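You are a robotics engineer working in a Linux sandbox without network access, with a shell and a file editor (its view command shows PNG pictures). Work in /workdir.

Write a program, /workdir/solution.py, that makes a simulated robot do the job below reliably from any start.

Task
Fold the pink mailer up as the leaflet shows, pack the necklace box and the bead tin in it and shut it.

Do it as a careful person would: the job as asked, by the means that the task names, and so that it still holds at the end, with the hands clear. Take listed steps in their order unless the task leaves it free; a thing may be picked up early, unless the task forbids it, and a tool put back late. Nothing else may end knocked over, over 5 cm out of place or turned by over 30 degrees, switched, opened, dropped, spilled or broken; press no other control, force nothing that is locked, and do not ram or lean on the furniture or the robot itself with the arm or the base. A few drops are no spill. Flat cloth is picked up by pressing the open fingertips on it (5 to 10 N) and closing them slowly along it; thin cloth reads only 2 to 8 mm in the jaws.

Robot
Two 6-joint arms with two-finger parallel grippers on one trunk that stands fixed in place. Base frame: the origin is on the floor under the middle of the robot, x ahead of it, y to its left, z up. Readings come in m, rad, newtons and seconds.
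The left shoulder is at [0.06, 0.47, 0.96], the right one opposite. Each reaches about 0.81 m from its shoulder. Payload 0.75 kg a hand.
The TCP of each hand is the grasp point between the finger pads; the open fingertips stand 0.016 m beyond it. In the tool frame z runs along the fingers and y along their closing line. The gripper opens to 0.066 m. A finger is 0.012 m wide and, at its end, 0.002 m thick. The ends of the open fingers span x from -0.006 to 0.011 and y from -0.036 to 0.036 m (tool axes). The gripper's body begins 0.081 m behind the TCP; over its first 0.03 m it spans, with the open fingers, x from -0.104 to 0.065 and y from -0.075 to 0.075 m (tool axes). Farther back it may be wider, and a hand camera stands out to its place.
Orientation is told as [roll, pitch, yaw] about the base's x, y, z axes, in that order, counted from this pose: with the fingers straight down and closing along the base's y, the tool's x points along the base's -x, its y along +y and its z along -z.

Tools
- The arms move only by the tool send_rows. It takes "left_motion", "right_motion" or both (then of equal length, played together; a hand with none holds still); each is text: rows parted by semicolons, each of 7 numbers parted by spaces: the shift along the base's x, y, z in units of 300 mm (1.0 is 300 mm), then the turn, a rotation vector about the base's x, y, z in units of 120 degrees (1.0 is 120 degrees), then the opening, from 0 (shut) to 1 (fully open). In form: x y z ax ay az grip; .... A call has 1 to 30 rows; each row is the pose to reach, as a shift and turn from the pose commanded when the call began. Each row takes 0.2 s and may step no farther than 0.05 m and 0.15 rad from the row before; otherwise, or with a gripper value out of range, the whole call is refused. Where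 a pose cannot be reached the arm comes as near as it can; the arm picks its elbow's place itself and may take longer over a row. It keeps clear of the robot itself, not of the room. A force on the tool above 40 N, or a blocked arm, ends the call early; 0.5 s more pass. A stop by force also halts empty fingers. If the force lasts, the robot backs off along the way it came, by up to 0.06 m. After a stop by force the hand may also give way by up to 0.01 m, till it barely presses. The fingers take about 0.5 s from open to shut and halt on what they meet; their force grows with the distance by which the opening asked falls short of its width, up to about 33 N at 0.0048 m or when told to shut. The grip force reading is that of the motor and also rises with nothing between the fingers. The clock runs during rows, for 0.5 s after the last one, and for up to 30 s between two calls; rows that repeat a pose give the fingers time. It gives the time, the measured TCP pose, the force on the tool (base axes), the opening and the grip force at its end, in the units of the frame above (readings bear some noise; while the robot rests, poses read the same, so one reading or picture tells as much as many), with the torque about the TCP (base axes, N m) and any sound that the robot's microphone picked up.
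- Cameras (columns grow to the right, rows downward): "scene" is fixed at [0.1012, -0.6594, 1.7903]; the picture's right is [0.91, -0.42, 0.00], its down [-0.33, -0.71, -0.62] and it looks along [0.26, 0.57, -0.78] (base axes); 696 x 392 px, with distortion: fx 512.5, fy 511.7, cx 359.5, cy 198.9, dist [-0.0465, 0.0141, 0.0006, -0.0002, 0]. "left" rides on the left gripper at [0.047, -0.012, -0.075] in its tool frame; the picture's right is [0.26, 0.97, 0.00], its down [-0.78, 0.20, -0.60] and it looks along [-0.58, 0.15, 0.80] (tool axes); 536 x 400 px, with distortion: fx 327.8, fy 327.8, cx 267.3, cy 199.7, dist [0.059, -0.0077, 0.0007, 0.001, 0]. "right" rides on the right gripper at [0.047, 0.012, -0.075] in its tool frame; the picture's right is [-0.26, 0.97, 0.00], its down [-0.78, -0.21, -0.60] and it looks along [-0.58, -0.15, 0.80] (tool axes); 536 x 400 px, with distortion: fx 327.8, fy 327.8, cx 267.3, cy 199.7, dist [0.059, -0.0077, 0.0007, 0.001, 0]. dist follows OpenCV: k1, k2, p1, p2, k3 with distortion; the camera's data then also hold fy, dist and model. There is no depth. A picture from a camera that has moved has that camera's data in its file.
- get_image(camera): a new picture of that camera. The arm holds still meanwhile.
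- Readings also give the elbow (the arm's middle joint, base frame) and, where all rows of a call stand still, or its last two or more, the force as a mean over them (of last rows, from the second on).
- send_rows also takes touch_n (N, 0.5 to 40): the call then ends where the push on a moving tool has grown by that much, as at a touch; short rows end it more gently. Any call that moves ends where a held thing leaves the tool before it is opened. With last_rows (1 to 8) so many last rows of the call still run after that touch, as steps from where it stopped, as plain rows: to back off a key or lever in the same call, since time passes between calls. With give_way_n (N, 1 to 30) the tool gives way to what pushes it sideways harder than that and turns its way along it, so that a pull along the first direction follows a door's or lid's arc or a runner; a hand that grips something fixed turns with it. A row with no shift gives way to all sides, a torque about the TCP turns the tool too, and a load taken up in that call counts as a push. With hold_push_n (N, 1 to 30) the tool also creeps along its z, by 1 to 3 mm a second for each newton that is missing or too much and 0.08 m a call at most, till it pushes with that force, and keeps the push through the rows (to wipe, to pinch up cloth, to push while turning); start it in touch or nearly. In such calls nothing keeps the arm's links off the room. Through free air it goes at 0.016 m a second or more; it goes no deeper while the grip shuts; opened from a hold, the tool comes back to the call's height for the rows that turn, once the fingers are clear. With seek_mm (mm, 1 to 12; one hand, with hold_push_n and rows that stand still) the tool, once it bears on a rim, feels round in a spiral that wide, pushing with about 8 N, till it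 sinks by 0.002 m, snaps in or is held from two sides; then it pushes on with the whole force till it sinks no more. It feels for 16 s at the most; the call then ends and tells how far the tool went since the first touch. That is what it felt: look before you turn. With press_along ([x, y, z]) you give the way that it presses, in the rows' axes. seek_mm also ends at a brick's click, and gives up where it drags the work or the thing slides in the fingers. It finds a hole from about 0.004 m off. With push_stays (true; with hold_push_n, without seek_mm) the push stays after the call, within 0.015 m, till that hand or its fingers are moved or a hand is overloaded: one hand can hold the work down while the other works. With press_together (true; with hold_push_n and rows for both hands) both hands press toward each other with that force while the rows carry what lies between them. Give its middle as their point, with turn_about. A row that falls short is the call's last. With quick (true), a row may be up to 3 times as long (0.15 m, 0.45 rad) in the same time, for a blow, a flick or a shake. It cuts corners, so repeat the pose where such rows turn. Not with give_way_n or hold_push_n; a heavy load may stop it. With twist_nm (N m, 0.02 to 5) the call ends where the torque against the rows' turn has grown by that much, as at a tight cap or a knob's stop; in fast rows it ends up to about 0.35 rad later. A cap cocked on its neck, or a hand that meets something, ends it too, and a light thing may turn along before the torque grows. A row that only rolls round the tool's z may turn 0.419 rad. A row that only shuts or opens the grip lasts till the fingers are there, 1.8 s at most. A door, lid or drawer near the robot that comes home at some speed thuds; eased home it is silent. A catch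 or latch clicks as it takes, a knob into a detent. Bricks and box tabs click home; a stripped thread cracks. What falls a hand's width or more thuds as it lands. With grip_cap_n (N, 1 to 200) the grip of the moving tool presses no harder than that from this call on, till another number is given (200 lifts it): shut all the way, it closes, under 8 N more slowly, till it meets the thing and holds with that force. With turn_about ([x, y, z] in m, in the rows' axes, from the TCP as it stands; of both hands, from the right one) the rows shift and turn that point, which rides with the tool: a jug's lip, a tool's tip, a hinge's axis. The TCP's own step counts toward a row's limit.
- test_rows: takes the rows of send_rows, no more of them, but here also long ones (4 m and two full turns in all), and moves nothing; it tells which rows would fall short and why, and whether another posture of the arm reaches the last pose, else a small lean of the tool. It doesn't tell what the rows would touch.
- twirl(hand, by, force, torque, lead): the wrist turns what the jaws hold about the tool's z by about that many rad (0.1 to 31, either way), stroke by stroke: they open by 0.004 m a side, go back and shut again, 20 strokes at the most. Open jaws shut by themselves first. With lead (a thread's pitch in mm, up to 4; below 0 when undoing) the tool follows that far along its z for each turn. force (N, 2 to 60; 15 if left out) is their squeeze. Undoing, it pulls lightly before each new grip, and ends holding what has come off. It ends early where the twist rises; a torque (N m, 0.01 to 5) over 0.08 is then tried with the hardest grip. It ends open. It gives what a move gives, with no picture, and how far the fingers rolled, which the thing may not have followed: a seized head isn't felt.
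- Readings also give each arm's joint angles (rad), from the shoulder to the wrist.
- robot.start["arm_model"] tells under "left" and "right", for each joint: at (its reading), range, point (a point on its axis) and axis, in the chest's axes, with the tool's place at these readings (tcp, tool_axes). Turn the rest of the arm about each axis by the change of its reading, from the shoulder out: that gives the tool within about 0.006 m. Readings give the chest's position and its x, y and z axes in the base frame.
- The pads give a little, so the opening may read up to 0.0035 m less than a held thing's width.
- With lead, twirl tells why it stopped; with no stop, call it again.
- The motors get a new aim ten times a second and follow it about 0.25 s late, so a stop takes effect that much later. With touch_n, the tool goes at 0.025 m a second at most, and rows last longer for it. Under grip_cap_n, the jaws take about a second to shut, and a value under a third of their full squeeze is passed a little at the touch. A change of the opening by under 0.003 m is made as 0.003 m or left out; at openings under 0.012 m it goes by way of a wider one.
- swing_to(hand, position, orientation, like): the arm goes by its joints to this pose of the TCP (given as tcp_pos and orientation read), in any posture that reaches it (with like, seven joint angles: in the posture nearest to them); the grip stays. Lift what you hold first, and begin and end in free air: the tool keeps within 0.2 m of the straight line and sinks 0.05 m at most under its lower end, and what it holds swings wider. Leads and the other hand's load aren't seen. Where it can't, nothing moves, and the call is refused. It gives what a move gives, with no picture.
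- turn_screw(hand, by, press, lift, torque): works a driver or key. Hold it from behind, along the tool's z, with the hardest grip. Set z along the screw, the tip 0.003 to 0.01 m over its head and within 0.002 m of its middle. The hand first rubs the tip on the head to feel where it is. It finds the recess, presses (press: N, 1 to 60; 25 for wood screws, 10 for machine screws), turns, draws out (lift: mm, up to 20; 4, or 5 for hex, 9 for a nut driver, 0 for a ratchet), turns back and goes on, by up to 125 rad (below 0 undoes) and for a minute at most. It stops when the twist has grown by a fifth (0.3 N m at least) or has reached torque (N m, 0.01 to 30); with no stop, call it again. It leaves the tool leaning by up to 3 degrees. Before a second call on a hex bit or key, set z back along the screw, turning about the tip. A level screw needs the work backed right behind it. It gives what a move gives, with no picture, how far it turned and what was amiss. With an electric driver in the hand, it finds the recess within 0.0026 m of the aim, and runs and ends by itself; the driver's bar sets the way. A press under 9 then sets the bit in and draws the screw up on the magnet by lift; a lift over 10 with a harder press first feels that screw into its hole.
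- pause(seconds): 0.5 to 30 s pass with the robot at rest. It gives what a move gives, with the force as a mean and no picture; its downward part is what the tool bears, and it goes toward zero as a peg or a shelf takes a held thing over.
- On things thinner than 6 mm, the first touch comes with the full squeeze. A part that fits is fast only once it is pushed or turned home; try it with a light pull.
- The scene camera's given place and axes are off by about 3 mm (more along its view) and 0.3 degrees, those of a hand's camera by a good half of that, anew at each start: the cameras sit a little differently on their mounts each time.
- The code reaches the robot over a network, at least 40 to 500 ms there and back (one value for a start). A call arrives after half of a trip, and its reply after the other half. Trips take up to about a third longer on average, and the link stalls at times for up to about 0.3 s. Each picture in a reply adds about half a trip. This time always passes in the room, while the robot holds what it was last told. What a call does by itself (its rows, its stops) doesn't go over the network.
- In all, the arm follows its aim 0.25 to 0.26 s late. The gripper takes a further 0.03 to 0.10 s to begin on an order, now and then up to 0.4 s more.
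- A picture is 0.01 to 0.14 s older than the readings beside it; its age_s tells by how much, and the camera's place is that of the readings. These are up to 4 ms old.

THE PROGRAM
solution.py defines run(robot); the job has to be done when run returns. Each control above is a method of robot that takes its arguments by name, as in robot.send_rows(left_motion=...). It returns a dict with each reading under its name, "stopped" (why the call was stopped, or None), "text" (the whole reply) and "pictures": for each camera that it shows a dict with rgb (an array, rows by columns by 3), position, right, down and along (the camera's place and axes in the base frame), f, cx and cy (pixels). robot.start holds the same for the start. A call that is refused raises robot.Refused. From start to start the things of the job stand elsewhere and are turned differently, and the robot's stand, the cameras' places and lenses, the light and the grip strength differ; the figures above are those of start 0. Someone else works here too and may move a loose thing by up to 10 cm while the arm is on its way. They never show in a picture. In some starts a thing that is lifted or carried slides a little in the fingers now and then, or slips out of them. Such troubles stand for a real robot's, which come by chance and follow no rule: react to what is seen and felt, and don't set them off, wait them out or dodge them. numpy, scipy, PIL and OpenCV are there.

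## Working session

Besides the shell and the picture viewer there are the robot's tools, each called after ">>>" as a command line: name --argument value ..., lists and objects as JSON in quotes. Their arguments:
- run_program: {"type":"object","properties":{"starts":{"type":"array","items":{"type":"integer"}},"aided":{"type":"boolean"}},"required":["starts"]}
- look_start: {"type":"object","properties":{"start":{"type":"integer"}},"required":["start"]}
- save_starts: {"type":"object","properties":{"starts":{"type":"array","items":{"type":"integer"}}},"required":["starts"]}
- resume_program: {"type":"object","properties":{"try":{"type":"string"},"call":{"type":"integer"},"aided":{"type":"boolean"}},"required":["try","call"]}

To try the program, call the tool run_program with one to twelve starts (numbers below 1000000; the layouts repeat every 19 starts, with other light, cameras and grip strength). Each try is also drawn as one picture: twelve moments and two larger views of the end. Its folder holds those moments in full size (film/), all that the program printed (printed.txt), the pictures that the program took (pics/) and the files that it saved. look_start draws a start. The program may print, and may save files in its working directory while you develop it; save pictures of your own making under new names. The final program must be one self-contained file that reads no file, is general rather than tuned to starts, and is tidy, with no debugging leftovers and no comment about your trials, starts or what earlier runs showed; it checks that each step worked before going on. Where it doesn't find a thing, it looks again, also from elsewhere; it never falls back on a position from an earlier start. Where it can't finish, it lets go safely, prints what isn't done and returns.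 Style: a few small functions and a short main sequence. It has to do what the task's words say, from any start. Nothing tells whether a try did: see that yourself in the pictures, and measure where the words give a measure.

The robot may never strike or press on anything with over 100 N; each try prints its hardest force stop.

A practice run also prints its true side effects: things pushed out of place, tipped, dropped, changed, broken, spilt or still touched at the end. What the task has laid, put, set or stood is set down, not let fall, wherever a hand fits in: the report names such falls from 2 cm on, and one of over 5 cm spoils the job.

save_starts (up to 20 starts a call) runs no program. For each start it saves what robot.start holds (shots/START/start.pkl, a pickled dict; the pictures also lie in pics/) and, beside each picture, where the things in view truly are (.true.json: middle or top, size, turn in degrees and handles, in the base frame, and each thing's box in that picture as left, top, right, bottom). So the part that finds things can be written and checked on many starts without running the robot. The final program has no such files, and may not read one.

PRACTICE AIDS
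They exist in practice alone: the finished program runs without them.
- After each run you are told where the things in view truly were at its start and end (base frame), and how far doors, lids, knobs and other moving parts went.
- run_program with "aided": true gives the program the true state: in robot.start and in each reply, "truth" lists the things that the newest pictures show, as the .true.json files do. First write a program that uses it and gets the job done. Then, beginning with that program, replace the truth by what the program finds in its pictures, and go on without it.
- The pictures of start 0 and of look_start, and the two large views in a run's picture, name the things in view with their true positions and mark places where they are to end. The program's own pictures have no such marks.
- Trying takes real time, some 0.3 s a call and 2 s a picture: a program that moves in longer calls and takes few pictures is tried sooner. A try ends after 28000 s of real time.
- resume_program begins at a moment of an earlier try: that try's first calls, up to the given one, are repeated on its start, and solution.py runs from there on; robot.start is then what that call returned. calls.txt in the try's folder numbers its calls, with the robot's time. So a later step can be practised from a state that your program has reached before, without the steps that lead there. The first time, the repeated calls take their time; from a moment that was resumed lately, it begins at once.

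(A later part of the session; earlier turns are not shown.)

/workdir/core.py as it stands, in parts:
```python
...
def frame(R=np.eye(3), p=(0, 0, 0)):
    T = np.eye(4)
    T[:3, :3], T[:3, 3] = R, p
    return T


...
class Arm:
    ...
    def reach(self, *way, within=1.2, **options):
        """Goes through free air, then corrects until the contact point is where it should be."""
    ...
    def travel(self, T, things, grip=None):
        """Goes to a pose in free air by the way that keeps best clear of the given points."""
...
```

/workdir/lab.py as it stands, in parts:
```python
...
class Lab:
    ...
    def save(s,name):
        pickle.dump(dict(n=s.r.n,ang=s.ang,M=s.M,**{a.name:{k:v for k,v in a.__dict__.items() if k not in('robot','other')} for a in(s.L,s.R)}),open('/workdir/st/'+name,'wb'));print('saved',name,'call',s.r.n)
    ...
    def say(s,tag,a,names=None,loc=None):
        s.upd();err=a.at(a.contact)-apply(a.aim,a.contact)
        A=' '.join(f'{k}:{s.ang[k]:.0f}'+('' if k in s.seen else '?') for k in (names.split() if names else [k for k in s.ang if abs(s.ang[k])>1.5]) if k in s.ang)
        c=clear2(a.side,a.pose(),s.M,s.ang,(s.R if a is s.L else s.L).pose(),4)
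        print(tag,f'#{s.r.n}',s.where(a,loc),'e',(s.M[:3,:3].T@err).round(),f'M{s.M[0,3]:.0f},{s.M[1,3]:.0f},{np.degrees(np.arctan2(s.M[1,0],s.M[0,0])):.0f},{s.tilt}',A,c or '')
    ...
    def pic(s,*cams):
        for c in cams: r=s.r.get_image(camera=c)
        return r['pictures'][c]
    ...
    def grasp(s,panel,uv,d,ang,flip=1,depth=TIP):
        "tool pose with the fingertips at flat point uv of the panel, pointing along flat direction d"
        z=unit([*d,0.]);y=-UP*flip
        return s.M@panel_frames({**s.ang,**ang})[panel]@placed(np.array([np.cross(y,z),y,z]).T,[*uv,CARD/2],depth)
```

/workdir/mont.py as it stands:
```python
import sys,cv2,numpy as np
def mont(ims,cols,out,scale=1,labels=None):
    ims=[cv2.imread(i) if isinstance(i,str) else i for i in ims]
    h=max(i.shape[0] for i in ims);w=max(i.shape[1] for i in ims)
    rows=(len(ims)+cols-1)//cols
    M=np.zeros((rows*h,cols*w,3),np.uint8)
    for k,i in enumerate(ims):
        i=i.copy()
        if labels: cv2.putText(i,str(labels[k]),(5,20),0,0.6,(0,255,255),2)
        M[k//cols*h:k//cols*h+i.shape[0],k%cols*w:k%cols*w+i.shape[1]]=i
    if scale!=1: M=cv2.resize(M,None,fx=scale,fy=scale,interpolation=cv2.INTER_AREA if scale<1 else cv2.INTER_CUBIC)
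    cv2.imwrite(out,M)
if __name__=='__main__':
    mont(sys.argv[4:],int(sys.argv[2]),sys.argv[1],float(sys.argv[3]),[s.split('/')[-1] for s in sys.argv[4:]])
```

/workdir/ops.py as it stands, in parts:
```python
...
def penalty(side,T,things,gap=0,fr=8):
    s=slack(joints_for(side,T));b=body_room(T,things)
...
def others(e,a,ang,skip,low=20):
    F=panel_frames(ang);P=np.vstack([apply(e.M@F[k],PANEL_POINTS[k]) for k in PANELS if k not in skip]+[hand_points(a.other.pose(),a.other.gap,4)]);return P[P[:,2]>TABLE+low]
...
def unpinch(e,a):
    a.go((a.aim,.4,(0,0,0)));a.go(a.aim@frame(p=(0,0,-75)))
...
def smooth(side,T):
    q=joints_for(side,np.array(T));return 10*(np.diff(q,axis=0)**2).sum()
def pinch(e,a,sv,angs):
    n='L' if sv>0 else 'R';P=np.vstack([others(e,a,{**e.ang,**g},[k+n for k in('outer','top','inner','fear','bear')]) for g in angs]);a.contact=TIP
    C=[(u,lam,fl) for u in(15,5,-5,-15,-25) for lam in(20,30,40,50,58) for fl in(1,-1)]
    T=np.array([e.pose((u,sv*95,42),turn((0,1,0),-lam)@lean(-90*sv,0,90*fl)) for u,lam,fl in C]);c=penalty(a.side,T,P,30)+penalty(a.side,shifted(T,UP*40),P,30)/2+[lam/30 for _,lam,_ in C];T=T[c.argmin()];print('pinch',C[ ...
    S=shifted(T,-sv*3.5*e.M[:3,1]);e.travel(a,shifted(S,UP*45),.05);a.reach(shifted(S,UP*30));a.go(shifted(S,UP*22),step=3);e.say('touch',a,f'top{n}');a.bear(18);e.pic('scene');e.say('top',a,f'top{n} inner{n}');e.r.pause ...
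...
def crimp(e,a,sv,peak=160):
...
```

```bash
cd /workdir; cat ops.py; cat solution.py
```

```text
from lab import *
def hold(e,a,p,R,F=18,grip=.9):
    a.contact=TIP;e.travel(a,e.pose((*p,40),R),grip);a.reach(e.pose((*p,10),R))
    a.go(e.pose((*p,-1),R),step=3);a.bear(F);e.say('hold',a)
def unhold(e,a,up=50):
    a.go((a.aim,None,(0,0,0)),shifted(a.aim,(0,0,up)))
def pry(e,a,panel,uv,to,tilt=18,flip=1,pre=(7,8),watch=''):
    _,h,d,_=PANELS[panel];d=np.array([*d,0.]);az=np.degrees(np.arctan2(-d[1],-d[0]));flip=max((1,-1),key=lambda f:slack(joints_for(a.side,e.pose((*uv,0),lean(az,tilt,90*f)))));O=lean(az,tilt,90*flip);a.contact=loc=np.array((4,33*flip,15.))
    P=lambda s,z:e.pose(np.r_[uv,z]+d*s,O,loc);watch=watch or panel
    e.travel(a,P(10,35),1);a.reach(P(6,7))
    a.go(P(6,-4),step=3);z0=e.where(a)[2]
    a.go(P(-pre[0],z0-2),step=3);e.say('push',a,watch);M=e.M
    a.go(P(-pre[0],z0+4),step=.4);e.say('ramp',a,watch)
    def arc(t): return M@placed(O,apply(panel_frames(to(t))[panel],np.r_[uv,.8]-np.interp(t,(0,.4),pre)*d)+z0*UP,loc)
    a.go(*[arc(t) for t in np.linspace(.15,1,8)],step=3);e.say('lift',a,watch)
    return P,z0
def drag(e,a,x,y,yaw,F=6):
    hold(e,a,(-25,0),lean(-90,20),F,.9);A=a.aim;M=e.M
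    B=shifted(A,(x-M[0,3],y-M[1,3],0));C=frame(turn(UP,yaw),(x,y,TABLE))@inv(M)@A
    d=unit(B[:3,3]-A[:3,3])*F*.5
    a.go((A,None,(d[0],d[1],-F)),B,step=8);e.say('slid',a);a.go((B,None,(0,0,-F)),C,step=8,swing=2);e.pic('scene');e.say('spun',a);unhold(e,a,70)
def end_wall(e,su):
    L,R=e.L,e.R;wall,ear=('back','bearL') if su>0 else ('front','fearL');w=ear+' '+wall
    def G(W,E,back=0,diag=35):
        d=np.array([su*np.sin(np.radians(diag)),np.cos(np.radians(diag))])
        return M@inv(e.M)@e.grasp(ear,np.array((102*su,126))+back*d,-d,{wall:W,ear:E},flip=-su)
    sched=[(W,np.interp(W,[0,80,160],[45,0,-30])) for W in (0,25,50,75,100,125,150)]
    hold(e,R,(25*su,-195),lean(90,30))
    P,z0=pry(e,L,ear,(80*su,152),lambda t:{ear:40*t},watch=w)
    L.go(shifted(L.aim,e.M[:3,1]*30),step=6);e.say('off',L,w);M=e.M
    low=L.contact=np.array((4,33*su*-1,15.));R0=(inv(M)@G(0,45))[:3,:3]
    S=lambda v,z:M@placed(R0,(98*su,v,z),low)
    e.travel(L,S(165,30));L.reach(S(162,z0+4));e.say('pre',L,w)
    L.go(S(138,z0+4),step=5);e.say('under',L,w);L.contact=TIP
    L.go((G(0,45),.15),step=4);L.go((L.aim,0));e.say('shut',L,w);print(L.gap)
    for W,E in((25,30),(50,17),(75,3),(100,-8),(120,-15),(138,-30)):
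        L.go(G(W,E),step=10);L.learn_lag()
    e.pic('scene');w=f'{wall} {ear} {ear[:-1]}R';e.say(138,L,w)
    for W,E,F in((146,-42,6),(152,-52,10),(156,-56,14)):
        L.go((G(W,E),None,(0,0,-F)),step=5);e.r.pause(seconds=3);e.pic('scene');e.say(W,L,w)
    e.r.pause(seconds=10);e.pic('scene');e.say('held',L,w)
    L.go((G(138,-30),None,(0,0,0)),G(115,-10),G(96,0),G(94,30),step=10);e.say('up',L,w)
    L.go((L.aim,.7));L.go(G(94,20,60));e.pic('scene');e.say('free',L)
EARWAY={(1,1):((-5,35,35),(54,55,55),(0,0,0)),(1,-1):((-5,6,9),(50,54,60),(-45,-57,-69)),(-1,1):((-12,-18,-25),(46,40,35),(-117,)*3),(-1,-1):((0,-6,-12),(32,)*3,(67,)*3)}
def ear_pose(su,sv,t,r=44,z=0):
    c,s=np.cos(np.radians(t)),np.sin(np.radians(t));az,tilt,roll,h=[np.interp(t,(0,55,112),k) for k in EARWAY[su,sv]+((32,40,40) if su>0 else (22,30,34),)]
    return placed(lean((su*az-90)*sv,tilt,roll),(su*(61.5-r*s+5*c),sv*(95+r*c+5*s),h+z),TIP)
def ear(e,a,su,sv,peak=116):
    a.contact=TIP;name=('bear' if su>0 else 'fear')+('L' if sv>0 else 'R');w=name+(' back' if su>0 else ' front');M=e.M
    P=lambda *k:M@ear_pose(su,sv,*k)
    e.travel(a,P(-12,75,25),0);a.reach(P(-12))
    a.go(*[P(t) for t in np.linspace(0,50,5)],step=8);e.say('mid',a,w);a.learn_lag()
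    a.go(*[P(t) for t in np.linspace(60,peak,6)],step=8);e.say('peak',a,w)
    e.r.pause(seconds=10);a.go(*[P(t) for t in np.linspace(peak,50,5)],P(50,70,25),step=10);e.pic('scene');e.say('rest',a,w)
def nudge(e,a,su,sv):
    name=('bear' if su>0 else 'fear')+('L' if sv>0 else 'R');w=name+(' back' if su>0 else ' front');M=e.M
    O=max((lean(-90*sv,40,r) for r in(6,-6)),key=lambda O:O[0,1]*O[2,1]*su);k=-np.sign(O[0,1])*su
    u=max(15,su*apply(panel_frames(e.ang)[name],(su*106,sv*152,0))[0]-56);print('u',u)
    P=lambda z,g,v=132:(M@placed(O,(su*u,sv*v,z),(4,33*k*g,15)),g)
    a.contact=np.array((4,33*k,15.));e.travel(a,P(35,1,180)[0],1);a.reach(P(20,1,165));a.go(P(12,1),step=10)
    a.go(P(1,1),step=3);a.bear(5);e.say('down',a,w)
    a.go(*[(a.aim@frame(p=(0,33*k*(1-g),0)),g) for g in np.linspace(1,.27,9)[1:]]);e.say('shut',a,w,loc=(4,33*k*.27,15))
    a.go((shifted(a.aim,UP*8),.5,(0,0,0)),shifted(a.aim,M[:3,1]*sv*40+UP*60));e.pic('scene');e.say('free',a,w)
def lift_strip(e,a,sv):
    n='L' if sv>0 else 'R';w=f'outer{n} top{n} inner{n} fear{n} bear{n} front back'
    A=lambda o,t:{'outer'+n:o,'top'+n:t,'inner'+n:t}
    P,z0=pry(e,a,'inner'+n,(0,229*sv),lambda t:A(0,20*t),watch=w)
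    a.go(shifted(a.aim,e.M[:3,1]*30*sv),step=6);e.say('off',a,w);M=e.M
    flip=np.sign(a.contact[1]);O=lean(-90*sv,50,90*flip)
    S=lambda p:M@placed(O,p,a.contact)
    e.travel(a,S((0,245*sv,30)));a.reach(S((0,240*sv,z0+5)));a.go(S((0,210*sv,z0+6)),step=5);e.say('under',a,w)
    for o,t in((10,10),(30,12),(50,14),(70,16),(90,18),(92,28)):
        a.go(S(apply(panel_frames(A(o,t))['inner'+n],(0,205*sv,-1))),step=8);e.say(o,a,w);a.learn_lag()
    e.pic('scene');e.r.pause(seconds=10)
    a.go(*[S(apply(panel_frames(A(o,14))['inner'+n],(0,205*sv,-1))) for o in(80,60,40)],step=10);a.go(shifted(a.aim,e.M[:3,1]*50*sv+UP*20));e.pic('scene');e.say('rest',a,w)
def strip_pt(sv,o,t,r,u=0):
    n='L' if sv>0 else 'R'
    return apply(panel_frames({'outer'+n:o,'top'+n:t,'inner'+n:t})['inner'+n],(u,sv*(168.2+r),0))
def side_wall(e,a,sv,lam=20,flip=1):
    n='L' if sv>0 else 'R';w=f'outer{n} top{n} inner{n} fear{n} bear{n} front back'
    O=lambda tilt,l=lam:turn((0,1,0),-l)@lean(-90*sv,tilt,90*flip)
    k=np.sign(O(0)[1,1])*sv   # tool y sign of the outer finger
    a.contact=B=np.array((4,33*k,15.));M=e.M
    S=lambda v,z:M@placed(O(18,0),(0,sv*v,z),B)
    e.travel(a,S(239,35),1);a.reach(S(235,7))
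    a.go(S(235,-4),step=3);z0=e.where(a)[2]
    a.go(S(222,z0-2),step=3);e.say('push',a,w);M=e.M
    a.go(S(222,z0+4),step=.4);e.say('ramp',a,w)
    a.go(*[S(*(strip_pt(sv,0,t,r)[1:]*(sv,1)+(0,z0))) for t,r in zip(np.linspace(4,32,8),np.linspace(54,52,8))],step=3);e.say('lift',a,w)
    e.r.pause(seconds=3)
    a.go(S(245,45),step=8);e.say('off',a,w);M=e.M
    def C(v,z,tilt,l,g): return (M@placed(O(tilt,l),(0,sv*v,z),(4,-k*g/2,15)),g/66)
    def D(o,t,*rest): return C(*strip_pt(sv,o,t,42)[1:]*(sv,1),*rest)
    a.contact=TIP;a.go(C(300,50,18,0,66));a.go(C(260,45,38,0,0));a.reach(C(242,z0+7,38,0,0))
    a.go(C(214,z0+9,38,0,0),step=5);e.say('under',a,w)
    for p in(C(202,34,38,0,0),D(20,25,38,4,0),D(45,25,32,10,15),D(68,27,25,16,40),D(88,32,16,lam,66),D(90,42,10,lam,66)):
        a.go(p,step=8);e.say('roll',a,w,loc=(4,-k*a.gap/2,15));a.learn_lag()
    for t,tilt,g in((50,8,60),(58,5,55),(66,2,48),(72,0,41)):
        a.go(D(90,t,tilt,lam,g),step=4)
    e.say('caged',a,w,loc=(4,-k*a.gap/2,15))
    a.go(*[C(101-g,z,0,lam,g) for g,z in((38,22),(34,12),(26,10),(18,9),(11,9))],step=3)
    a.go((a.aim,0));e.pic('scene');e.say('pinch',a,w);print(a.gap)
    seat(e,a,sv,lam,flip)
def seat(e,a,sv,lam,flip,cap=11):
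    n='L' if sv>0 else 'R';w=f'outer{n} top{n} inner{n} front back'
    P=lambda z:e.pose((0,sv*95,z),turn((0,1,0),-lam)@lean(-90*sv,0,90*flip))
    a.contact=TIP;a.go((a.aim,.3));a.reach(P(42));a.go((a.aim,0),grip_cap_n=cap);a.go(P(8),step=3);e.say('seat',a,w)
    a.go(P(e.where(a)[2]),grip_cap_n=200)
EARWAY2={(1,1):((0,22,42),(51,42,38),(15,15,5)),(-1,1):((-30,-4,22),(44,42,41),(-84,)*3)}
def ear2_pose(su,sv,t,r=44,z=0):
    c,s=np.cos(np.radians(t)),np.sin(np.radians(t));az,tilt,roll=[np.interp(t,(10,80,150),k) for k in EARWAY2[su,sv]]
    return placed(lean((su*az-90)*sv,tilt,roll),(su*(61.5-r*s+4*c),sv*(95+r*c+4*s),33+z),TIP)
def ear2(e,a,su,sv,peak=150):
    a.contact=TIP;name=('bear' if su>0 else 'fear')+('L' if sv>0 else 'R');w=name+(' back' if su>0 else ' front');M=e.M
    P=lambda *k:M@ear2_pose(su,sv,*k);t0=e.ang[name]-16
    e.travel(a,P(t0,75,25),0);a.reach(P(t0))
    a.go(*[P(t) for t in np.linspace(t0+10,80,6)],step=8);e.say('mid',a,w);a.learn_lag();M=e.M
    a.go(*[P(t) for t in np.linspace(90,peak,6)],step=8);e.pic('scene');e.say('peak',a,w)
    e.r.pause(seconds=10);a.go(*[P(t) for t in np.linspace(peak,75,6)],P(70,60,45),step=10);e.pic('scene');e.say('rest',a,w)
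def square(e,a,su,sv=1):
    wall='back' if su>0 else 'front';name=('bear' if su>0 else 'fear')+('L' if sv>0 else 'R');w=f'{wall} {name} lid';M=e.M;W0=e.ang[wall];a.contact=TIP
    def P(W,up=0):
        l=27+su*np.interp(W,(W0,96),(-6,6))
        return M@placed(turn((0,1,0),-l)@lean(-90*sv,0,90),apply(panel_frames({wall:W,name:90})[name],(su*(61.5+33),sv*(95+35),1.4)),TIP+(0,0,up))
    e.travel(a,P(W0,45),.6);a.reach(P(W0));a.go((a.aim,0));e.say('shut',a,w)
    a.go(P(96),step=4);e.say('pull',a,w);a.go(P(90));a.go((a.aim,.6));a.go(P(90,50));e.pic('scene');e.say('up',a,w)
LEANS=np.array([lean(az,t,r-az) for t in(12,24,34,44,54) for az in range(-180,180,15) for r in range(-180,180,20)])
def placed_all(Rs,p,loc):
    T=np.tile(np.eye(4),(len(Rs),1,1));T[:,:3,:3]=Rs;T[:,:3,3]=p-Rs@loc;return T
def cheapest(side,options,costs):
    "one pose of each set, such that costs and joint travel add up to least"
    keep=[np.argsort(c)[:250] for c in costs];Q=[joints_for(side,T[k]) for T,k in zip(options,keep)];total=costs[0][keep[0]];back=[]
    for a,b,c,k in zip(Q,Q[1:],costs[1:],keep[1:]):
        D=total[:,None]+10*((a[:,None]-b)**2).sum(-1);back.append(D.argmin(0));total=D.min(0)+c[k]
    pick=[total.argmin()]
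    for b in back[::-1]: pick.insert(0,b[pick[0]])
    return [T[k[i]] for T,k,i in zip(options,keep,pick)],total.min()
def ear_way(side,M,ang,su,sv,ts,extra=np.zeros((0,3))):
    name=('bear' if su>0 else 'fear')+('L' if sv>0 else 'R');options=[];costs=[];face=panel_points(PANELS[name][3],5)*(1,1,0);face=face[face[:,0]*su>92]
    for t in ts:
        F=panel_frames({**ang,name:t});E=M@F[name];n=E[:3,2]
        rest=np.vstack([apply(M@F[k],PANEL_POINTS[k]) for k in PANELS if k!=name]+[extra]);rest=rest[rest[:,2]>TABLE+20]
        Rs=M[:3,:3]@LEANS;Rs=Rs[Rs[:,:,2]@n>-.1];T=placed_all(Rs,apply(E,(su*101,sv*136,0)),TIP);T=T[slack(joints_for(side,T))>0]
        for _ in range(6): T[:,:3,3]+=np.minimum(finger_room(T,apply(E,face),0)-1,0)[:,None]*n
        s=slack(joints_for(side,T));b=body_room(T,rest);f=finger_room(T,rest,0)
        options.append(T);costs.append(np.maximum(0,.3-s)**2*300+np.maximum(0,25-b)**2/40+np.maximum(0,8-f)**2/8+2*(1-T[:,:3,2]@n))
    return cheapest(side,options,costs)
def ear3(e,a,su,sv,peak=150):
    a.contact=TIP;name=('bear' if su>0 else 'fear')+('L' if sv>0 else 'R');w=name+' back front';t0=e.ang[name]-14
    way,c=ear_way(a.side,e.M,e.ang,su,sv,np.linspace(t0,peak,9),hand_points(a.other.pose(),a.other.gap,4));print(round(c),[decode(inv(e.M)@T) for T in way[::4]])
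    e.travel(a,way[0]@frame(p=(0,0,-45)),0);a.reach(way[0])
    a.go(*way[1:5],step=8);e.say('mid',a,w);a.learn_lag()
    a.go(*way[5:],step=8);e.pic('scene');e.say('peak',a,w)
    e.r.pause(seconds=10);a.go(*way[-2:2:-1],way[3]@frame(p=(0,0,-50)),step=10);e.pic('scene');e.say('rest',a,w)
def carry(e,a,x,y,yaw):
    M=e.M;goal=frame(turn(UP,yaw),(x,y,TABLE));A=inv(M)@a.aim
    a.go((a.aim,None,(0,0,0)));a.reach(*[blend(M,goal,t)@A for t in np.linspace(.1,1,10)],step=12,swing=3);a.bear(4);e.pic('scene');e.say('carried',a)
def decode(T):
    z=T[:3,2];az=np.degrees(np.arctan2(z[1],z[0]));t=np.degrees(np.arccos(-z[2]));R=lean(az,t).T@T[:3,:3];return round(az),round(t),round(-np.degrees(np.arctan2(R[1,0],R[0,0])))
LEANS2=np.array([lean(az,t,r-az) for t in(12,24,34,44,54,66,78) for az in range(-180,180,15) for r in range(-180,180,20)])
def penalty(side,T,things,gap=0,fr=8):
    s=slack(joints_for(side,T));b=body_room(T,things)
    return np.maximum(0,.3-s)**2*300+1000*np.maximum(0,.1-s)+np.maximum(0,25-b)**2/40+5*np.maximum(0,6-b)+np.maximum(0,fr-finger_room(T,things,gap))**2/8
def others(e,a,ang,skip,low=20):
    F=panel_frames(ang);P=np.vstack([apply(e.M@F[k],PANEL_POINTS[k]) for k in PANELS if k not in skip]+[hand_points(a.other.pose(),a.other.gap,4)]);return P[P[:,2]>TABLE+low]
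def push_way(e,a,name,uv,ts):
    options=[];costs=[];face=panel_points(PANELS[name][3],5)*(1,1,0);r=(face[:,:2]-PANELS[name][1])@PANELS[name][2];near=np.linalg.norm(face[:,:2]-uv,axis=1)<45;root=face[near&(r<22)];face=face[near&(r>=22)]
    for t in ts:
        ang={**e.ang,name:t};E=e.M@panel_frames(ang)[name];n=E[:3,2];rest=others(e,a,ang,[name])
        Rs=e.M[:3,:3]@LEANS2;Rs=Rs[Rs[:,:,2]@n>-.1];T=placed_all(Rs,apply(E,(*uv,0)),TIP);T=T[slack(joints_for(a.side,T))>0]
        for _ in range(6): T[:,:3,3]+=np.minimum(finger_room(T,apply(E,face),0)-1,0)[:,None]*n
        options.append(T);costs.append(penalty(a.side,T,rest)+np.maximum(0,15-body_room(T,apply(E,PANEL_POINTS[name])))**2/40+np.maximum(0,5-finger_room(T,apply(E,root),0))**2/2+3*(1-T[:,:3,2]@n))
    return cheapest(a.side,options,costs)
def wing(e,a,sv,peak=160):
    a.contact=TIP;name='wing'+('L' if sv>0 else 'R');w=name+' lid tuck back';t0=e.ang[name]-16
    way,c=push_way(e,a,name,(160,sv*120),np.linspace(t0,peak,11));print(round(c),[decode(inv(e.M)@T) for T in way[::2]])
    e.travel(a,way[0]@frame(p=(0,0,-45)),0);a.reach(way[0])
    for k in(1,3,5,7,9): a.go(*way[k:k+2],step=8);e.say(k,a,w);a.learn_lag()
    e.pic('scene');e.say('peak',a,w)
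    e.r.pause(seconds=10);a.go(*way[-2:3:-1],way[4]@frame(p=(0,0,-50)),step=10);e.pic('scene');e.say('rest',a,w)
def unpinch(e,a):
    a.go((a.aim,.4,(0,0,0)));a.go(a.aim@frame(p=(0,0,-75)))
def flap(e,a,peak=150):
    a.contact=TIP;w='tuck lid back wingL';best=[]
    def G(t,diag,fl,back=0):
        d=np.array((-np.sin(np.radians(diag)),-np.cos(np.radians(diag))));return e.grasp('tuck',np.array((278,68))-back*d,d,{'tuck':t,'lid':l0-4},fl)
    l0=e.ang['lid'];ts=np.linspace(0,peak,6)
    for diag in(0,15,30,45):
        for fl in(1,-1):
            T=np.array([G(t,diag,fl) for t in ts]);q=joints_for(a.side,T)
            best.append((float(round(penalty(a.side,T,others(e,a,e.ang,['tuck','lid','wingL'])).max()+10*(np.diff(q,axis=0)**2).sum())),diag,fl))
    print(sorted(best));_,diag,fl=min(best)
    way=[G(t,diag,fl) for t in np.linspace(0,peak,16)]
    e.travel(a,G(0,diag,fl,60),.6);a.reach(way[0]);a.go((a.aim,0));e.say('shut',a,w);print(a.gap)
    for k in(1,6,11): a.go(*way[k:k+5]);e.pic('scene');e.say(k,a,w)
    e.r.pause(seconds=10);a.go(*way[-2:9:-1]);a.go((a.aim,.5));a.go(a.aim@frame(p=(0,0,-70)));e.pic('scene');e.say('rest',a,w)

def smooth(side,T):
    q=joints_for(side,np.array(T));return 10*(np.diff(q,axis=0)**2).sum()
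def pinch(e,a,sv,angs):
    n='L' if sv>0 else 'R';P=np.vstack([others(e,a,{**e.ang,**g},[k+n for k in('outer','top','inner','fear','bear')]) for g in angs]);a.contact=TIP
    C=[(u,lam,fl) for u in(15,5,-5,-15,-25) for lam in(20,30,40,50,58) for fl in(1,-1)]
    T=np.array([e.pose((u,sv*95,42),turn((0,1,0),-lam)@lean(-90*sv,0,90*fl)) for u,lam,fl in C]);c=penalty(a.side,T,P,30)+penalty(a.side,shifted(T,UP*40),P,30)/2+[lam/30 for _,lam,_ in C];T=T[c.argmin()];print('pinch',C[c.argmin()],round(c.min()))
    S=shifted(T,-sv*3.5*e.M[:3,1]);e.travel(a,shifted(S,UP*45),.05);a.reach(shifted(S,UP*30));a.go(shifted(S,UP*22),step=3);e.say('touch',a,f'top{n}');a.bear(18);e.pic('scene');e.say('top',a,f'top{n} inner{n}');e.r.pause(seconds=4);a.go((shifted(T,UP*45),0,(0,0,0)));e.pic('scene');e.say('top',a,f'top{n} inner{n}')
    a.go((a.aim,.45));a.reach(T);a.go((a.aim,0));a.bear(8);e.say('pinched',a);print(a.gap)
def item(e,name):
    t=e.things[name];return frame(turn(UP,t['yaw']+90),(t['centre'][0]*1e3,t['centre'][1]*1e3,t['foot_top_z'][0]*1e3))
def pack(e,a,name,uv):
    I=item(e,name);box='box' in name;a.contact=TIP;P=others(e,a,e.ang,[],70);out=[];o=item(e,'bead tin' if box else 'necklace box')
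    for az in range(0,360,180 if box else 30):
      for az2 in((0,) if box else(-30,0,20,40)):
        for lam in(14,20,26,32):
            for roll in(0,180):
                G=placed(lean(0,lam,roll),(2,0,6),TIP);A=I@frame(turn(UP,az))@G;B=e.M@frame(turn(UP,az2),(*uv,CARD))@G
                way=[shifted(blend(A,B,t),UP*80) for t in np.linspace(0,1,8)]
                c=penalty(a.side,np.array([A,B,shifted(A,UP*50),*way]),P,58).max()+smooth(a.side,way)+lam/20
                out.append((c,(az,az2,lam,roll),A,B,way))
    c,k,A,B,way=min(out,key=lambda o:o[0]);print('pack',round(c),k)
    e.travel(a,shifted(A,UP*50),1);a.reach(shifted(A,UP*22));a.reach(A);a.go((a.aim,0),grip_cap_n=12);print('gap',a.gap)
    a.reach(*way);a.reach(shifted(B,UP*15),step=10);a.go(B,step=4);a.go((a.aim,(a.gap+8)/66),grip_cap_n=200);e.say('set',a)
    a.go(shifted(a.aim,UP*80),step=10);e.pic('scene');e.upd();print(apply(inv(e.M),item(e,name)[:3,3]),e.things[name]['yaw'])
def close(e,a):
    a.contact=TIP;w='lid tuck wingL wingR back';M=e.M
    def W(lid,t,d1,d2,side,fl,more=0):
        F=panel_frames(dict(back=90,lid=lid,tuck=t));p1=apply(F['lid'],(244-d1,0,0));p2=apply(F['tuck'],(244+d2,0,0));y=unit(p2-p1);z=np.cross((0,1,0),y)*-1;z*=np.sign(z@((p1+p2)/2-apply(F['lid'],(244,0,0))))
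        g=np.linalg.norm(p2-p1)+more;return M@placed(turn(y,side)@np.array([np.cross(y*fl,z),y*fl,z]).T,(p1+p2)/2,TIP),min(1,g/66)
    t0=e.ang['tuck'];l0=e.ang['lid']
    keys=[(l0,t,d,d) for t,d in zip(np.linspace(t0,120,5),np.linspace(28,28,5))]+[(l,120,28,28) for l in np.linspace(l0,72,9)[1:]]
    P=others(e,a,e.ang,['tuck','lid','wingL','wingR'])
    C=sorted((round(penalty(a.side,np.array([W(*k,s,f)[0] for k in keys]),P).max()+smooth(a.side,[W(*k,s,f)[0] for k in keys])+abs(s)/10),s,f) for s in(-30,-15,0,15,30) for f in(1,-1));print(C[:4]);_,s,f=C[0]
    T=W(*keys[0],s,f)[0];e.travel(a,T@frame(p=(0,0,-50)),1);a.reach(T);e.say('over',a,w)
    for k in keys: a.go(W(*k,s,f));e.say(round(k[0]),a,w)
    e.pic('scene');e.save('h1')
def crimp(e,a,sv,peak=160):
    a.contact=TIP;name='wing'+('L' if sv>0 else 'R');w=name+' lid tuck back';t0=e.ang[name]-18;F=e.M@panel_frames(e.ang)['lid']
    def W(t,az,tilt,roll):
        c,s=np.cos(np.radians(t)),np.sin(np.radians(t));front=30*s+np.interp(t,(0,90,150),(-6,0,3));back=min(front,np.interp(t,(120,peak),(-8,0)));g=front-back
        O=e.M[:3,:3]@lean(-90*sv+az,tilt,roll);return placed(O,apply(F,(157,sv*(86.7+30*c+2*s),(front+back)/2)),TIP),g/66
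    ts=np.linspace(t0,peak,13);P=others(e,a,e.ang,[name,'lid'])
    C=sorted((float(round(penalty(a.side,np.array([W(t,*k)[0] for t in ts[::4]]),P,30).max()+abs(k[0])/3+(80-k[1])/3)),k) for k in[(az,tilt,r) for az in(0,) for tilt in(45,55,65,75) for r in(0,180)]);print(C);k=C[0][1]
    way=[W(t,*k) for t in ts]
    e.travel(a,way[0][0]@frame(p=(0,0,-45)),0);a.reach(way[0])
    for i in(1,4,7,10): a.go(*way[i:i+3],step=6);e.say(round(ts[i+2]),a,w);a.learn_lag()
    e.pic('scene');e.say('peak',a,w);print(a.gap)
    e.r.pause(seconds=10);a.go(*way[-2:6:-1],way[7][0]@frame(p=(0,0,-60)),step=10);e.pic('scene');e.say('rest',a,w)

def close2(e,a):
    pass
import sys;sys.path.insert(0,'/workdir')
from ops import *
def run(robot):
    e=Lab(robot,'g0');L,R=e.L,e.R
    pinch(e,R,-1,[dict(tuck=t) for t in(0,40,80,120)])
    flap(e,L);e.save('g1')
    crimp(e,L,1,156);e.save('g2')
    pinch(e,L,1,[{}]);unpinch(e,R)
    crimp(e,R,-1,156);e.save('g3')
    e.travel(R,frame(lean(60,20,0),(330,-200,900)));unpinch(e,L);e.save('g4')
    close(e,L)
```

```bash
cd /workdir; ls runs | tail -8; ls runs/054_start10; ls runs/054_start10/film runs/054_start10/pics | head -60; cat runs/054_start10/printed.txt | cut -c1-200; cat pics.py; ls st; ls v
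```

```text
047_start10
048_start10
049_start10
050_start10
051_start10
052_start10
053_start10
054_start10
calls.txt
film
film.png
log.pkl
pics
printed.txt
solution.py
runs/054_start10/film:
00_865s.png
01_865s.png
02_886s.png
03_893s.png
04_930s.png
05_933s.png
06_978s.png
07_992s.png
08_1034s.png
09_1075s.png
10_1135s.png
11_1136s.png

runs/054_start10/pics:
491_scene.json
491_scene.png
492_scene.json
492_scene.png
504_scene.json
504_scene.png
507_scene.json
507_scene.png
525_scene.json
525_scene.png
527_scene.json
527_scene.png
529_scene.json
529_scene.png
534_scene.json
534_scene.png
547_scene.json
547_scene.png
550_scene.json
550_scene.png
564_scene.json
564_scene.png
567_scene.json
567_scene.png
589_scene.json
589_scene.png
592_scene.json
592_scene.png
619_scene.json
619_scene.png
pinch (-5, 50, -1) 6
touch #435 [ -2.9 -89.7  68.7] e [2. 2. 5.] M322,82,22,0 topR:81 
top #437 [ -3.8 -87.9  65.7] e [ 0.  2. -3.] M322,80,22,0 topR:86 innerR:99? 
top #440 [  2.8 -89.1  92.6] e [3. 1. 6.] M321,76,21,0 topR:92 innerR:99? 
pinched #445 [ -1.4 -97.   41.8] e [ 0.  1. -0.] M316,83,23,0 front:90 outerR:90 fearR:90? topR:92 innerR:99? back:90 bearR:90? fearL:90? outerL:90 bearL:90? topL:81 innerL:98 
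8.5
[(16.0, 0, -1), (249.0, 15, -1), (486.0, 0, 1), (646.0, 15, 1), (780.0, 45, 1), (989.0, 45, -1), (1189.0, 30, -1), (1472.0, 30, 1)]
shut #456 [ 73.5  67.  218. ] e [-1. -1.  1.] M316,83,23,0 tuck:-2 lid:-2 back:90 wingL:0 
2.0
1 #458 [ 41.6  66.2 207.9] e [-6. -1.  1.] M315,83,23,0 tuck:44 lid:1 back:89 wingL:0 
6 #460 [ 31.8  66.2 178.1] e [-7. -0. -2.] M314,84,23,0 tuck:95 lid:-1 back:89 wingL:0 
11 #462 [ 45.7  66.1 149.7] e [-8.  1. -6.] M314,85,23,0 tuck:144 lid:-0 back:89 wingL:-31 
rest #467 [ 39.1 136.3 188.1] e [0. 1. 8.] M314,85,23,0 tuck:87 lid:-1 back:89 wingL:-15 
saved g1 call 467
[(3.0, (0, 75, 180)), (5.0, (0, 65, 180)), (12.0, (0, 55, 180)), (13.0, (0, 45, 0)), (17.0, (0, 55, 0)), (34.0, (0, 45, 180)), (231.0, (0, 65, 0)), (416.0, (0, 75, 0))]
14 #476 [ 68.8 117.8  99.5] e [-0.  2.  3.] M313,85,23,0 wingL:12 lid:3 tuck:87 back:90 
62 #477 [ 70.5 103.1  98.3] e [10.  2.  1.] M312,85,24,0 wingL:28 lid:7 tuck:87 back:91 
109 #478 [54.6 77.5 96. ] e [-4. -1. -1.] M312,84,24,1 wingL:116 lid:4 tuck:87 back:91 
156 #479 [57.5 61.9 91.2] e [-2.  1. -6.] M313,84,23,0 wingL:160 lid:1 tuck:87 back:91 
peak #480 [57.5 61.9 91.2] e [-2.  1. -6.] M313,84,23,0 wingL:159 lid:1 tuck:87 back:91 
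14.0
rest #483 [ 54.  150.3 120. ] e [-2. -3.  7.] M313,84,23,0 wingL:95 lid:-1 tuck:87 back:90 
saved g2 call 483
pinch (-25, 20, -1) 42
travel left 4 0.8 [ 1.2  0.3  2.  -0.5  0.9 -1.2]
touch #495 [-25.2  93.1  66.3] e [-0.  2.  2.] M313,84,23,0 topL:81 
top #497 [-25.2  93.2  65.3] e [-0.  2. -1.] M313,84,23,0 topL:88 innerL:92 
top #500 [-24.6  98.1  86.3] e [ 0.  3. -1.] M313,84,23,0 topL:89 innerL:91 
pinched #507 [-26.1  94.9  42.6] e [-2.  1. -0.] M312,85,23,0 front:90 outerR:90 fearR:90? topR:93 innerR:99? back:90 bearR:90? fearL:90? outerL:90 bearL:90? topL:89 innerL:92 wingL:95 tuck:87 
8.6
[(7.0, (0, 65, 0)), (7.0, (0, 65, 180)), (8.0, (0, 75, 0)), (9.0, (0, 55, 0)), (11.0, (0, 75, 180)), (12.0, (0, 55, 180)), (13.0, (0, 45, 0)), (31.0, (0, 45, 180))]
25 #518 [  66.7 -117.5   99.6] e [ 2. -3.  3.] M311,84,23,0 wingR:12 lid:6 tuck:87 back:91 
69 #519 [  67.8 -111.1   98.9] e [ 10. -14.   2.] M310,83,22,1 wingR:22 lid:8 tuck:87 back:91 
112 #520 [  74.2 -100.1   97.7] e [ 17. -25.   1.] M309,83,22,1 wingR:22 lid:9 tuck:87 back:91 
156 #521 [ 71.8 -78.2  96.2] e [ 12. -18.  -1.] M308,85,22,1 wingR:23 lid:9 tuck:87 back:91 
peak #522 [ 71.8 -78.2  96.2] e [ 12. -18.  -1.] M308,85,22,1 wingR:23 lid:9 tuck:87 back:91 
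14.6
rest #525 [  76.2 -114.4  121.4] e [-15.  18.  -1.] M295,75,15,0 wingR:23? lid:2 tuck:86 back:91 
saved g3 call 525
saved g4 call 532
[(34, 0, -1), (76, 15, -1), (159, 30, -1), (263, -15, -1)]
!! 534 ['left hand out of reach, approached as far as the arm can: row 9 (row 9: the arm is stretched; short by 0.009 m and 0.035 rad)']
over #538 [ 38.6  -5.  171.4] e [1. 0. 1.] M300,79,19,0 lid:2 tuck:87 wingL:95 wingR:23? back:91 
2 #539 [ 45.9  -3.7 171.8] e [ 1. -0.  1.] M294,76,18,0 lid:2 tuck:87 wingL:95 wingR:23? back:91 
2 #540 [ 45.8  -3.7 167. ] e [ 1. -0. -2.] M294,76,18,0 lid:2 tuck:92 wingL:95 wingR:23? back:91 
2 #541 [ 46.9  -3.4 166.7] e [ 2.  0. -0.] M294,76,18,0 lid:2 tuck:98 wingL:95 wingR:23? back:91 
2 #542 [ 47.1  -3.2 165.2] e [ 1. -0.  0.] M294,76,17,0 lid:2 tuck:104 wingL:95 wingR:23? back:91 
2 #543 [ 47.6  -3.5 164.7] e [ 1. -1.  2.] M294,76,17,0 lid:2 tuck:112 wingL:95 wingR:23? back:91 
11 #544 [ 33.6  -4.  162.1] e [ 2. -2.  3.] M294,76,17,0 lid:8 tuck:112 wingL:95 wingR:23? back:91 
20 #545 [ 22.2  -3.6 157.7] e [ 3. -2.  4.] M293,75,17,0 lid:15 tuck:114 wingL:95 wingR:23? back:91 
28 #546 [  9.6  -3.7 151.2] e [ 4. -3.  5.] M293,75,17,0 lid:22 tuck:114 wingL:95 wingR:23? back:91 
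37 #547 [ -4.5  -3.2 141.5] e [ 1. -3.  5.] M293,75,17,0 lid:32 tuck:114 wingL:95 wingR:23? back:91 
46 #548 [-17.4  -3.6 129.5] e [-1. -4.  5.] M293,75,17,0 lid:41 tuck:114 wingL:95 wingR:23? back:91 
55 #549 [-26.5  -3.3 116.1] e [-2. -4.  4.] M293,75,17,0 lid:50 tuck:116 wingL:95 wingR:23? back:91 
63 #550 [-33.8  -2.4 102.7] e [-2. -1.  4.] M294,77,17,0 lid:58 tuck:116 wingL:95 wingR:23? back:91 
72 #551 [-38.9  -2.2  88.5] e [-2. -2.  5.] M295,77,17,0 lid:66 tuck:116 wingL:95 wingR:23? back:91 
saved h1 call 552
import sys,glob,cv2
from mont import mont
d=sorted(glob.glob('/workdir/runs/*'))[-1] if len(sys.argv)<2 or sys.argv[1]=='.' else glob.glob(f'/workdir/runs/{sys.argv[1]}*')[0]
P=[p for p in sorted(glob.glob(d+'/pics/*.png')) if '/000_' not in p]
if len(sys.argv)>2 and sys.argv[2]!='.': P=eval('P['+sys.argv[2]+']')
ims=[]
for p in P:
    im=cv2.imread(p)
    if 'scene' in p: im=cv2.resize(im[0:260,210:558],(536,400),interpolation=cv2.INTER_CUBIC)
    ims.append(im)
mont(ims,min(len(P),int(sys.argv[3]) if len(sys.argv)>3 else 3),'/workdir/v/a.png',float(sys.argv[4]) if len(sys.argv)>4 else 1,[p.split('/')[-1][:-4] for p in P])
a0
a1
a2
b0
b1
c1
d0
d1
d1b
d2
d3
e0
e1
e2
e2b
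e3
f0
f1
f2
g0
g1
g2
g3
g4
h1
a.png
b.png
c.png
o1
o2
```

View /workdir/start0/pics/000_scene.png

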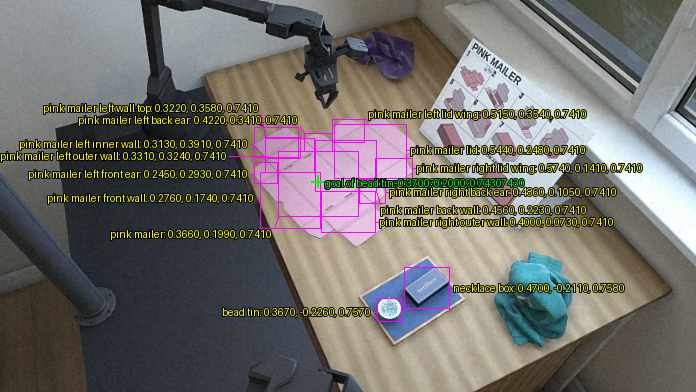

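```bash
cd /workdir; python pics.py 054 '[6:13]' 4 0.9
```

```text
Traceback (most recent call last):
  File "/workdir/pics.py", line 5, in <module>
    if len(sys.argv)>2 and sys.argv[2]!='.': P=eval('P['+sys.argv[2]+']')
                                               ~~~~^^^^^^^^^^^^^^^^^^^^^^
  File "<string>", line 1
    P[[6:13]]
        ^
SyntaxError: invalid syntax
```

View /workdir/v/a.png

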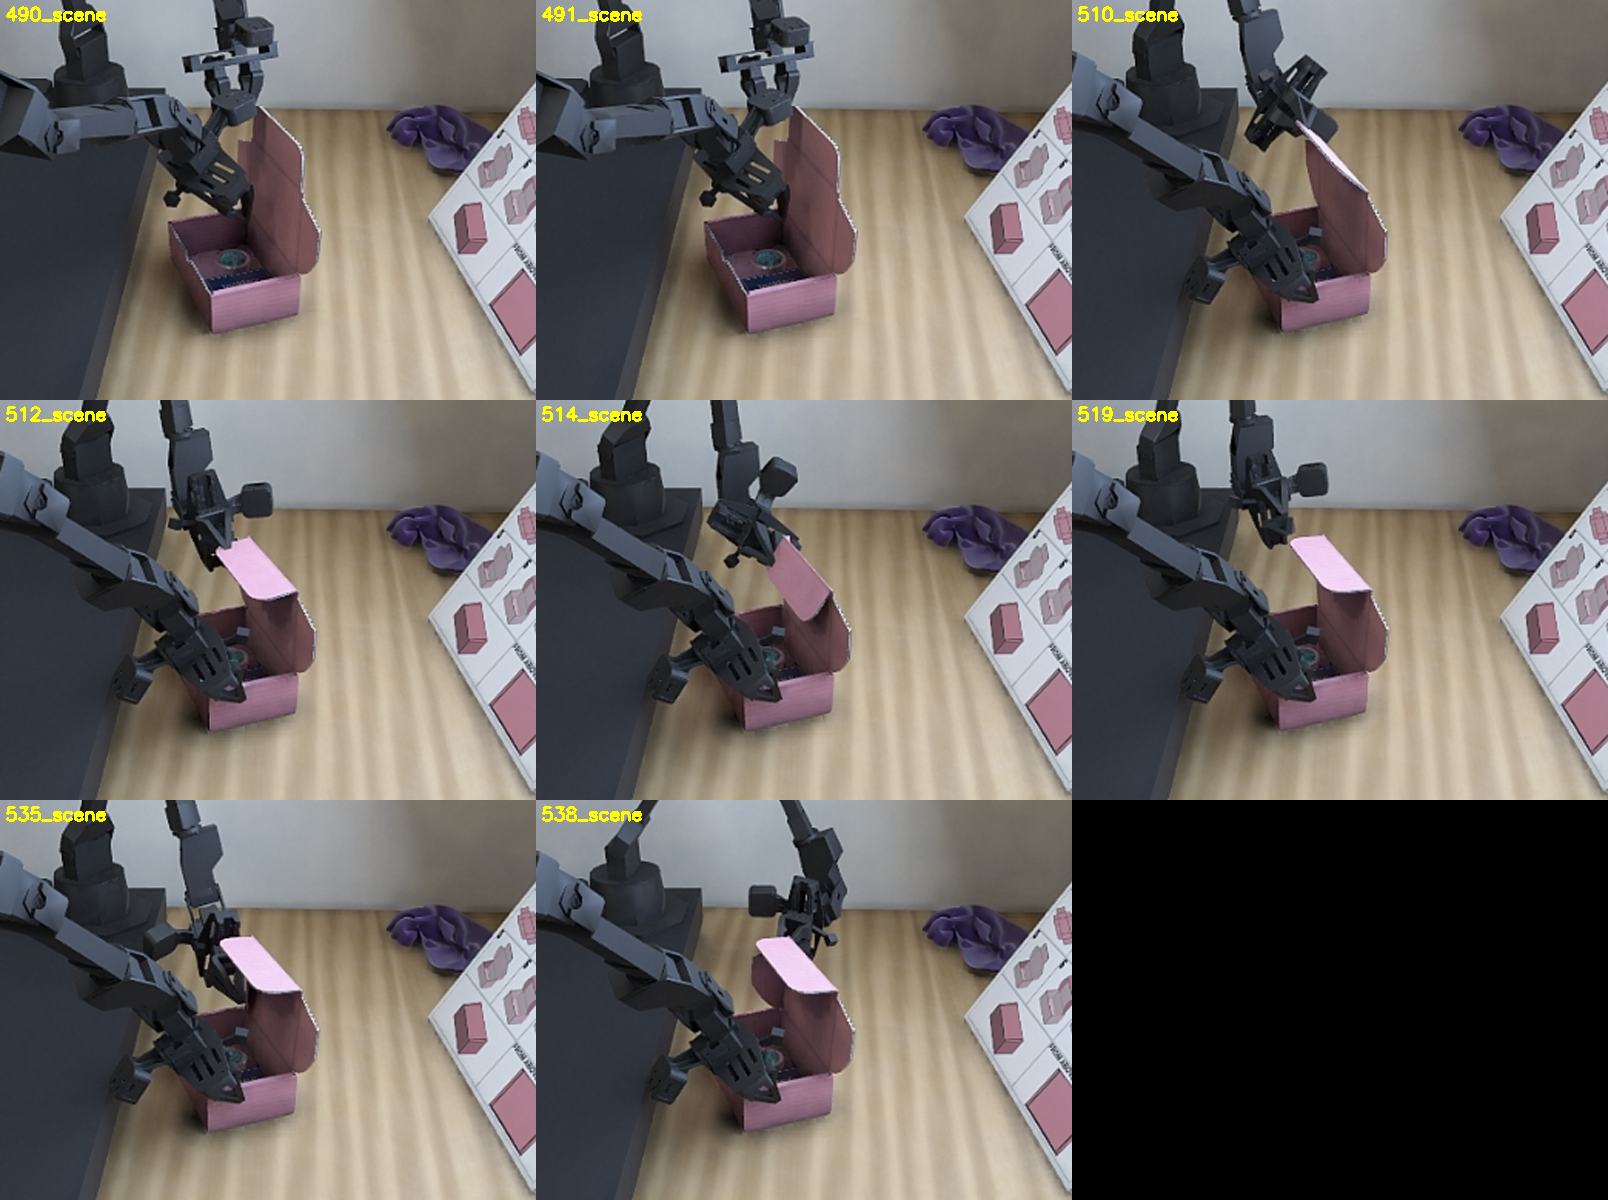

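```bash
cd /workdir; cat >> ops.py <<'E'
def twist(e,a,sv,peak=115,hold=8):
    a.contact=TIP;name='wing'+('L' if sv>0 else 'R');w=name+' lid tuck back';t0=e.ang[name];best=[]
    def G(t,u,diag,fl,back=0):
        d=np.array((-np.sin(np.radians(diag)),-sv*np.cos(np.radians(diag))));return e.grasp(name,np.array((u,sv*121))-back*d,d,{name:t,'lid':np.interp(t,(t0,t0+15),(l0,-6))},fl)
    l0=e.ang['lid'];ts=np.linspace(t0,peak,6);P=others(e,a,e.ang,[name])
    for u in(175,195):
      for diag in(10,25,40,55,70):
        for fl in(1,-1):
            T=np.array([G(t,u,diag,fl) for t in ts]);best.append((float(round(penalty(a.side,T,P).max()+smooth(a.side,T))),u,diag,fl))
    print(sorted(best)[:6]);k=min(best)[1:]
    way=[G(t,*k) for t in np.linspace(t0,peak,13)]
    e.travel(a,G(t0,*k,60),.6);a.reach(way[0]);a.go((a.aim,0));e.say('shut',a,w);print(a.gap)
    for k in(1,4,7,10): a.go(*way[k:k+3]);e.say(k,a,w)
    e.r.pause(seconds=hold);a.go(*way[-2:7:-1]);a.go((a.aim,.5));a.go(a.aim@frame(p=(0,0,-60)));e.pic('scene');e.say('rest',a,w)
E
cat > solution.py <<'E'
import sys;sys.path.insert(0,'/workdir')
from ops import *
def run(robot):
    e=Lab(robot,'g2');L,R=e.L,e.R
    pinch(e,L,1,[{}]);unpinch(e,R);e.save('g3')
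    twist(e,R,-1,110);e.save('g4')
    crimp(e,R,-1,156);e.save('g5')
E
```

```text
(no output)
```

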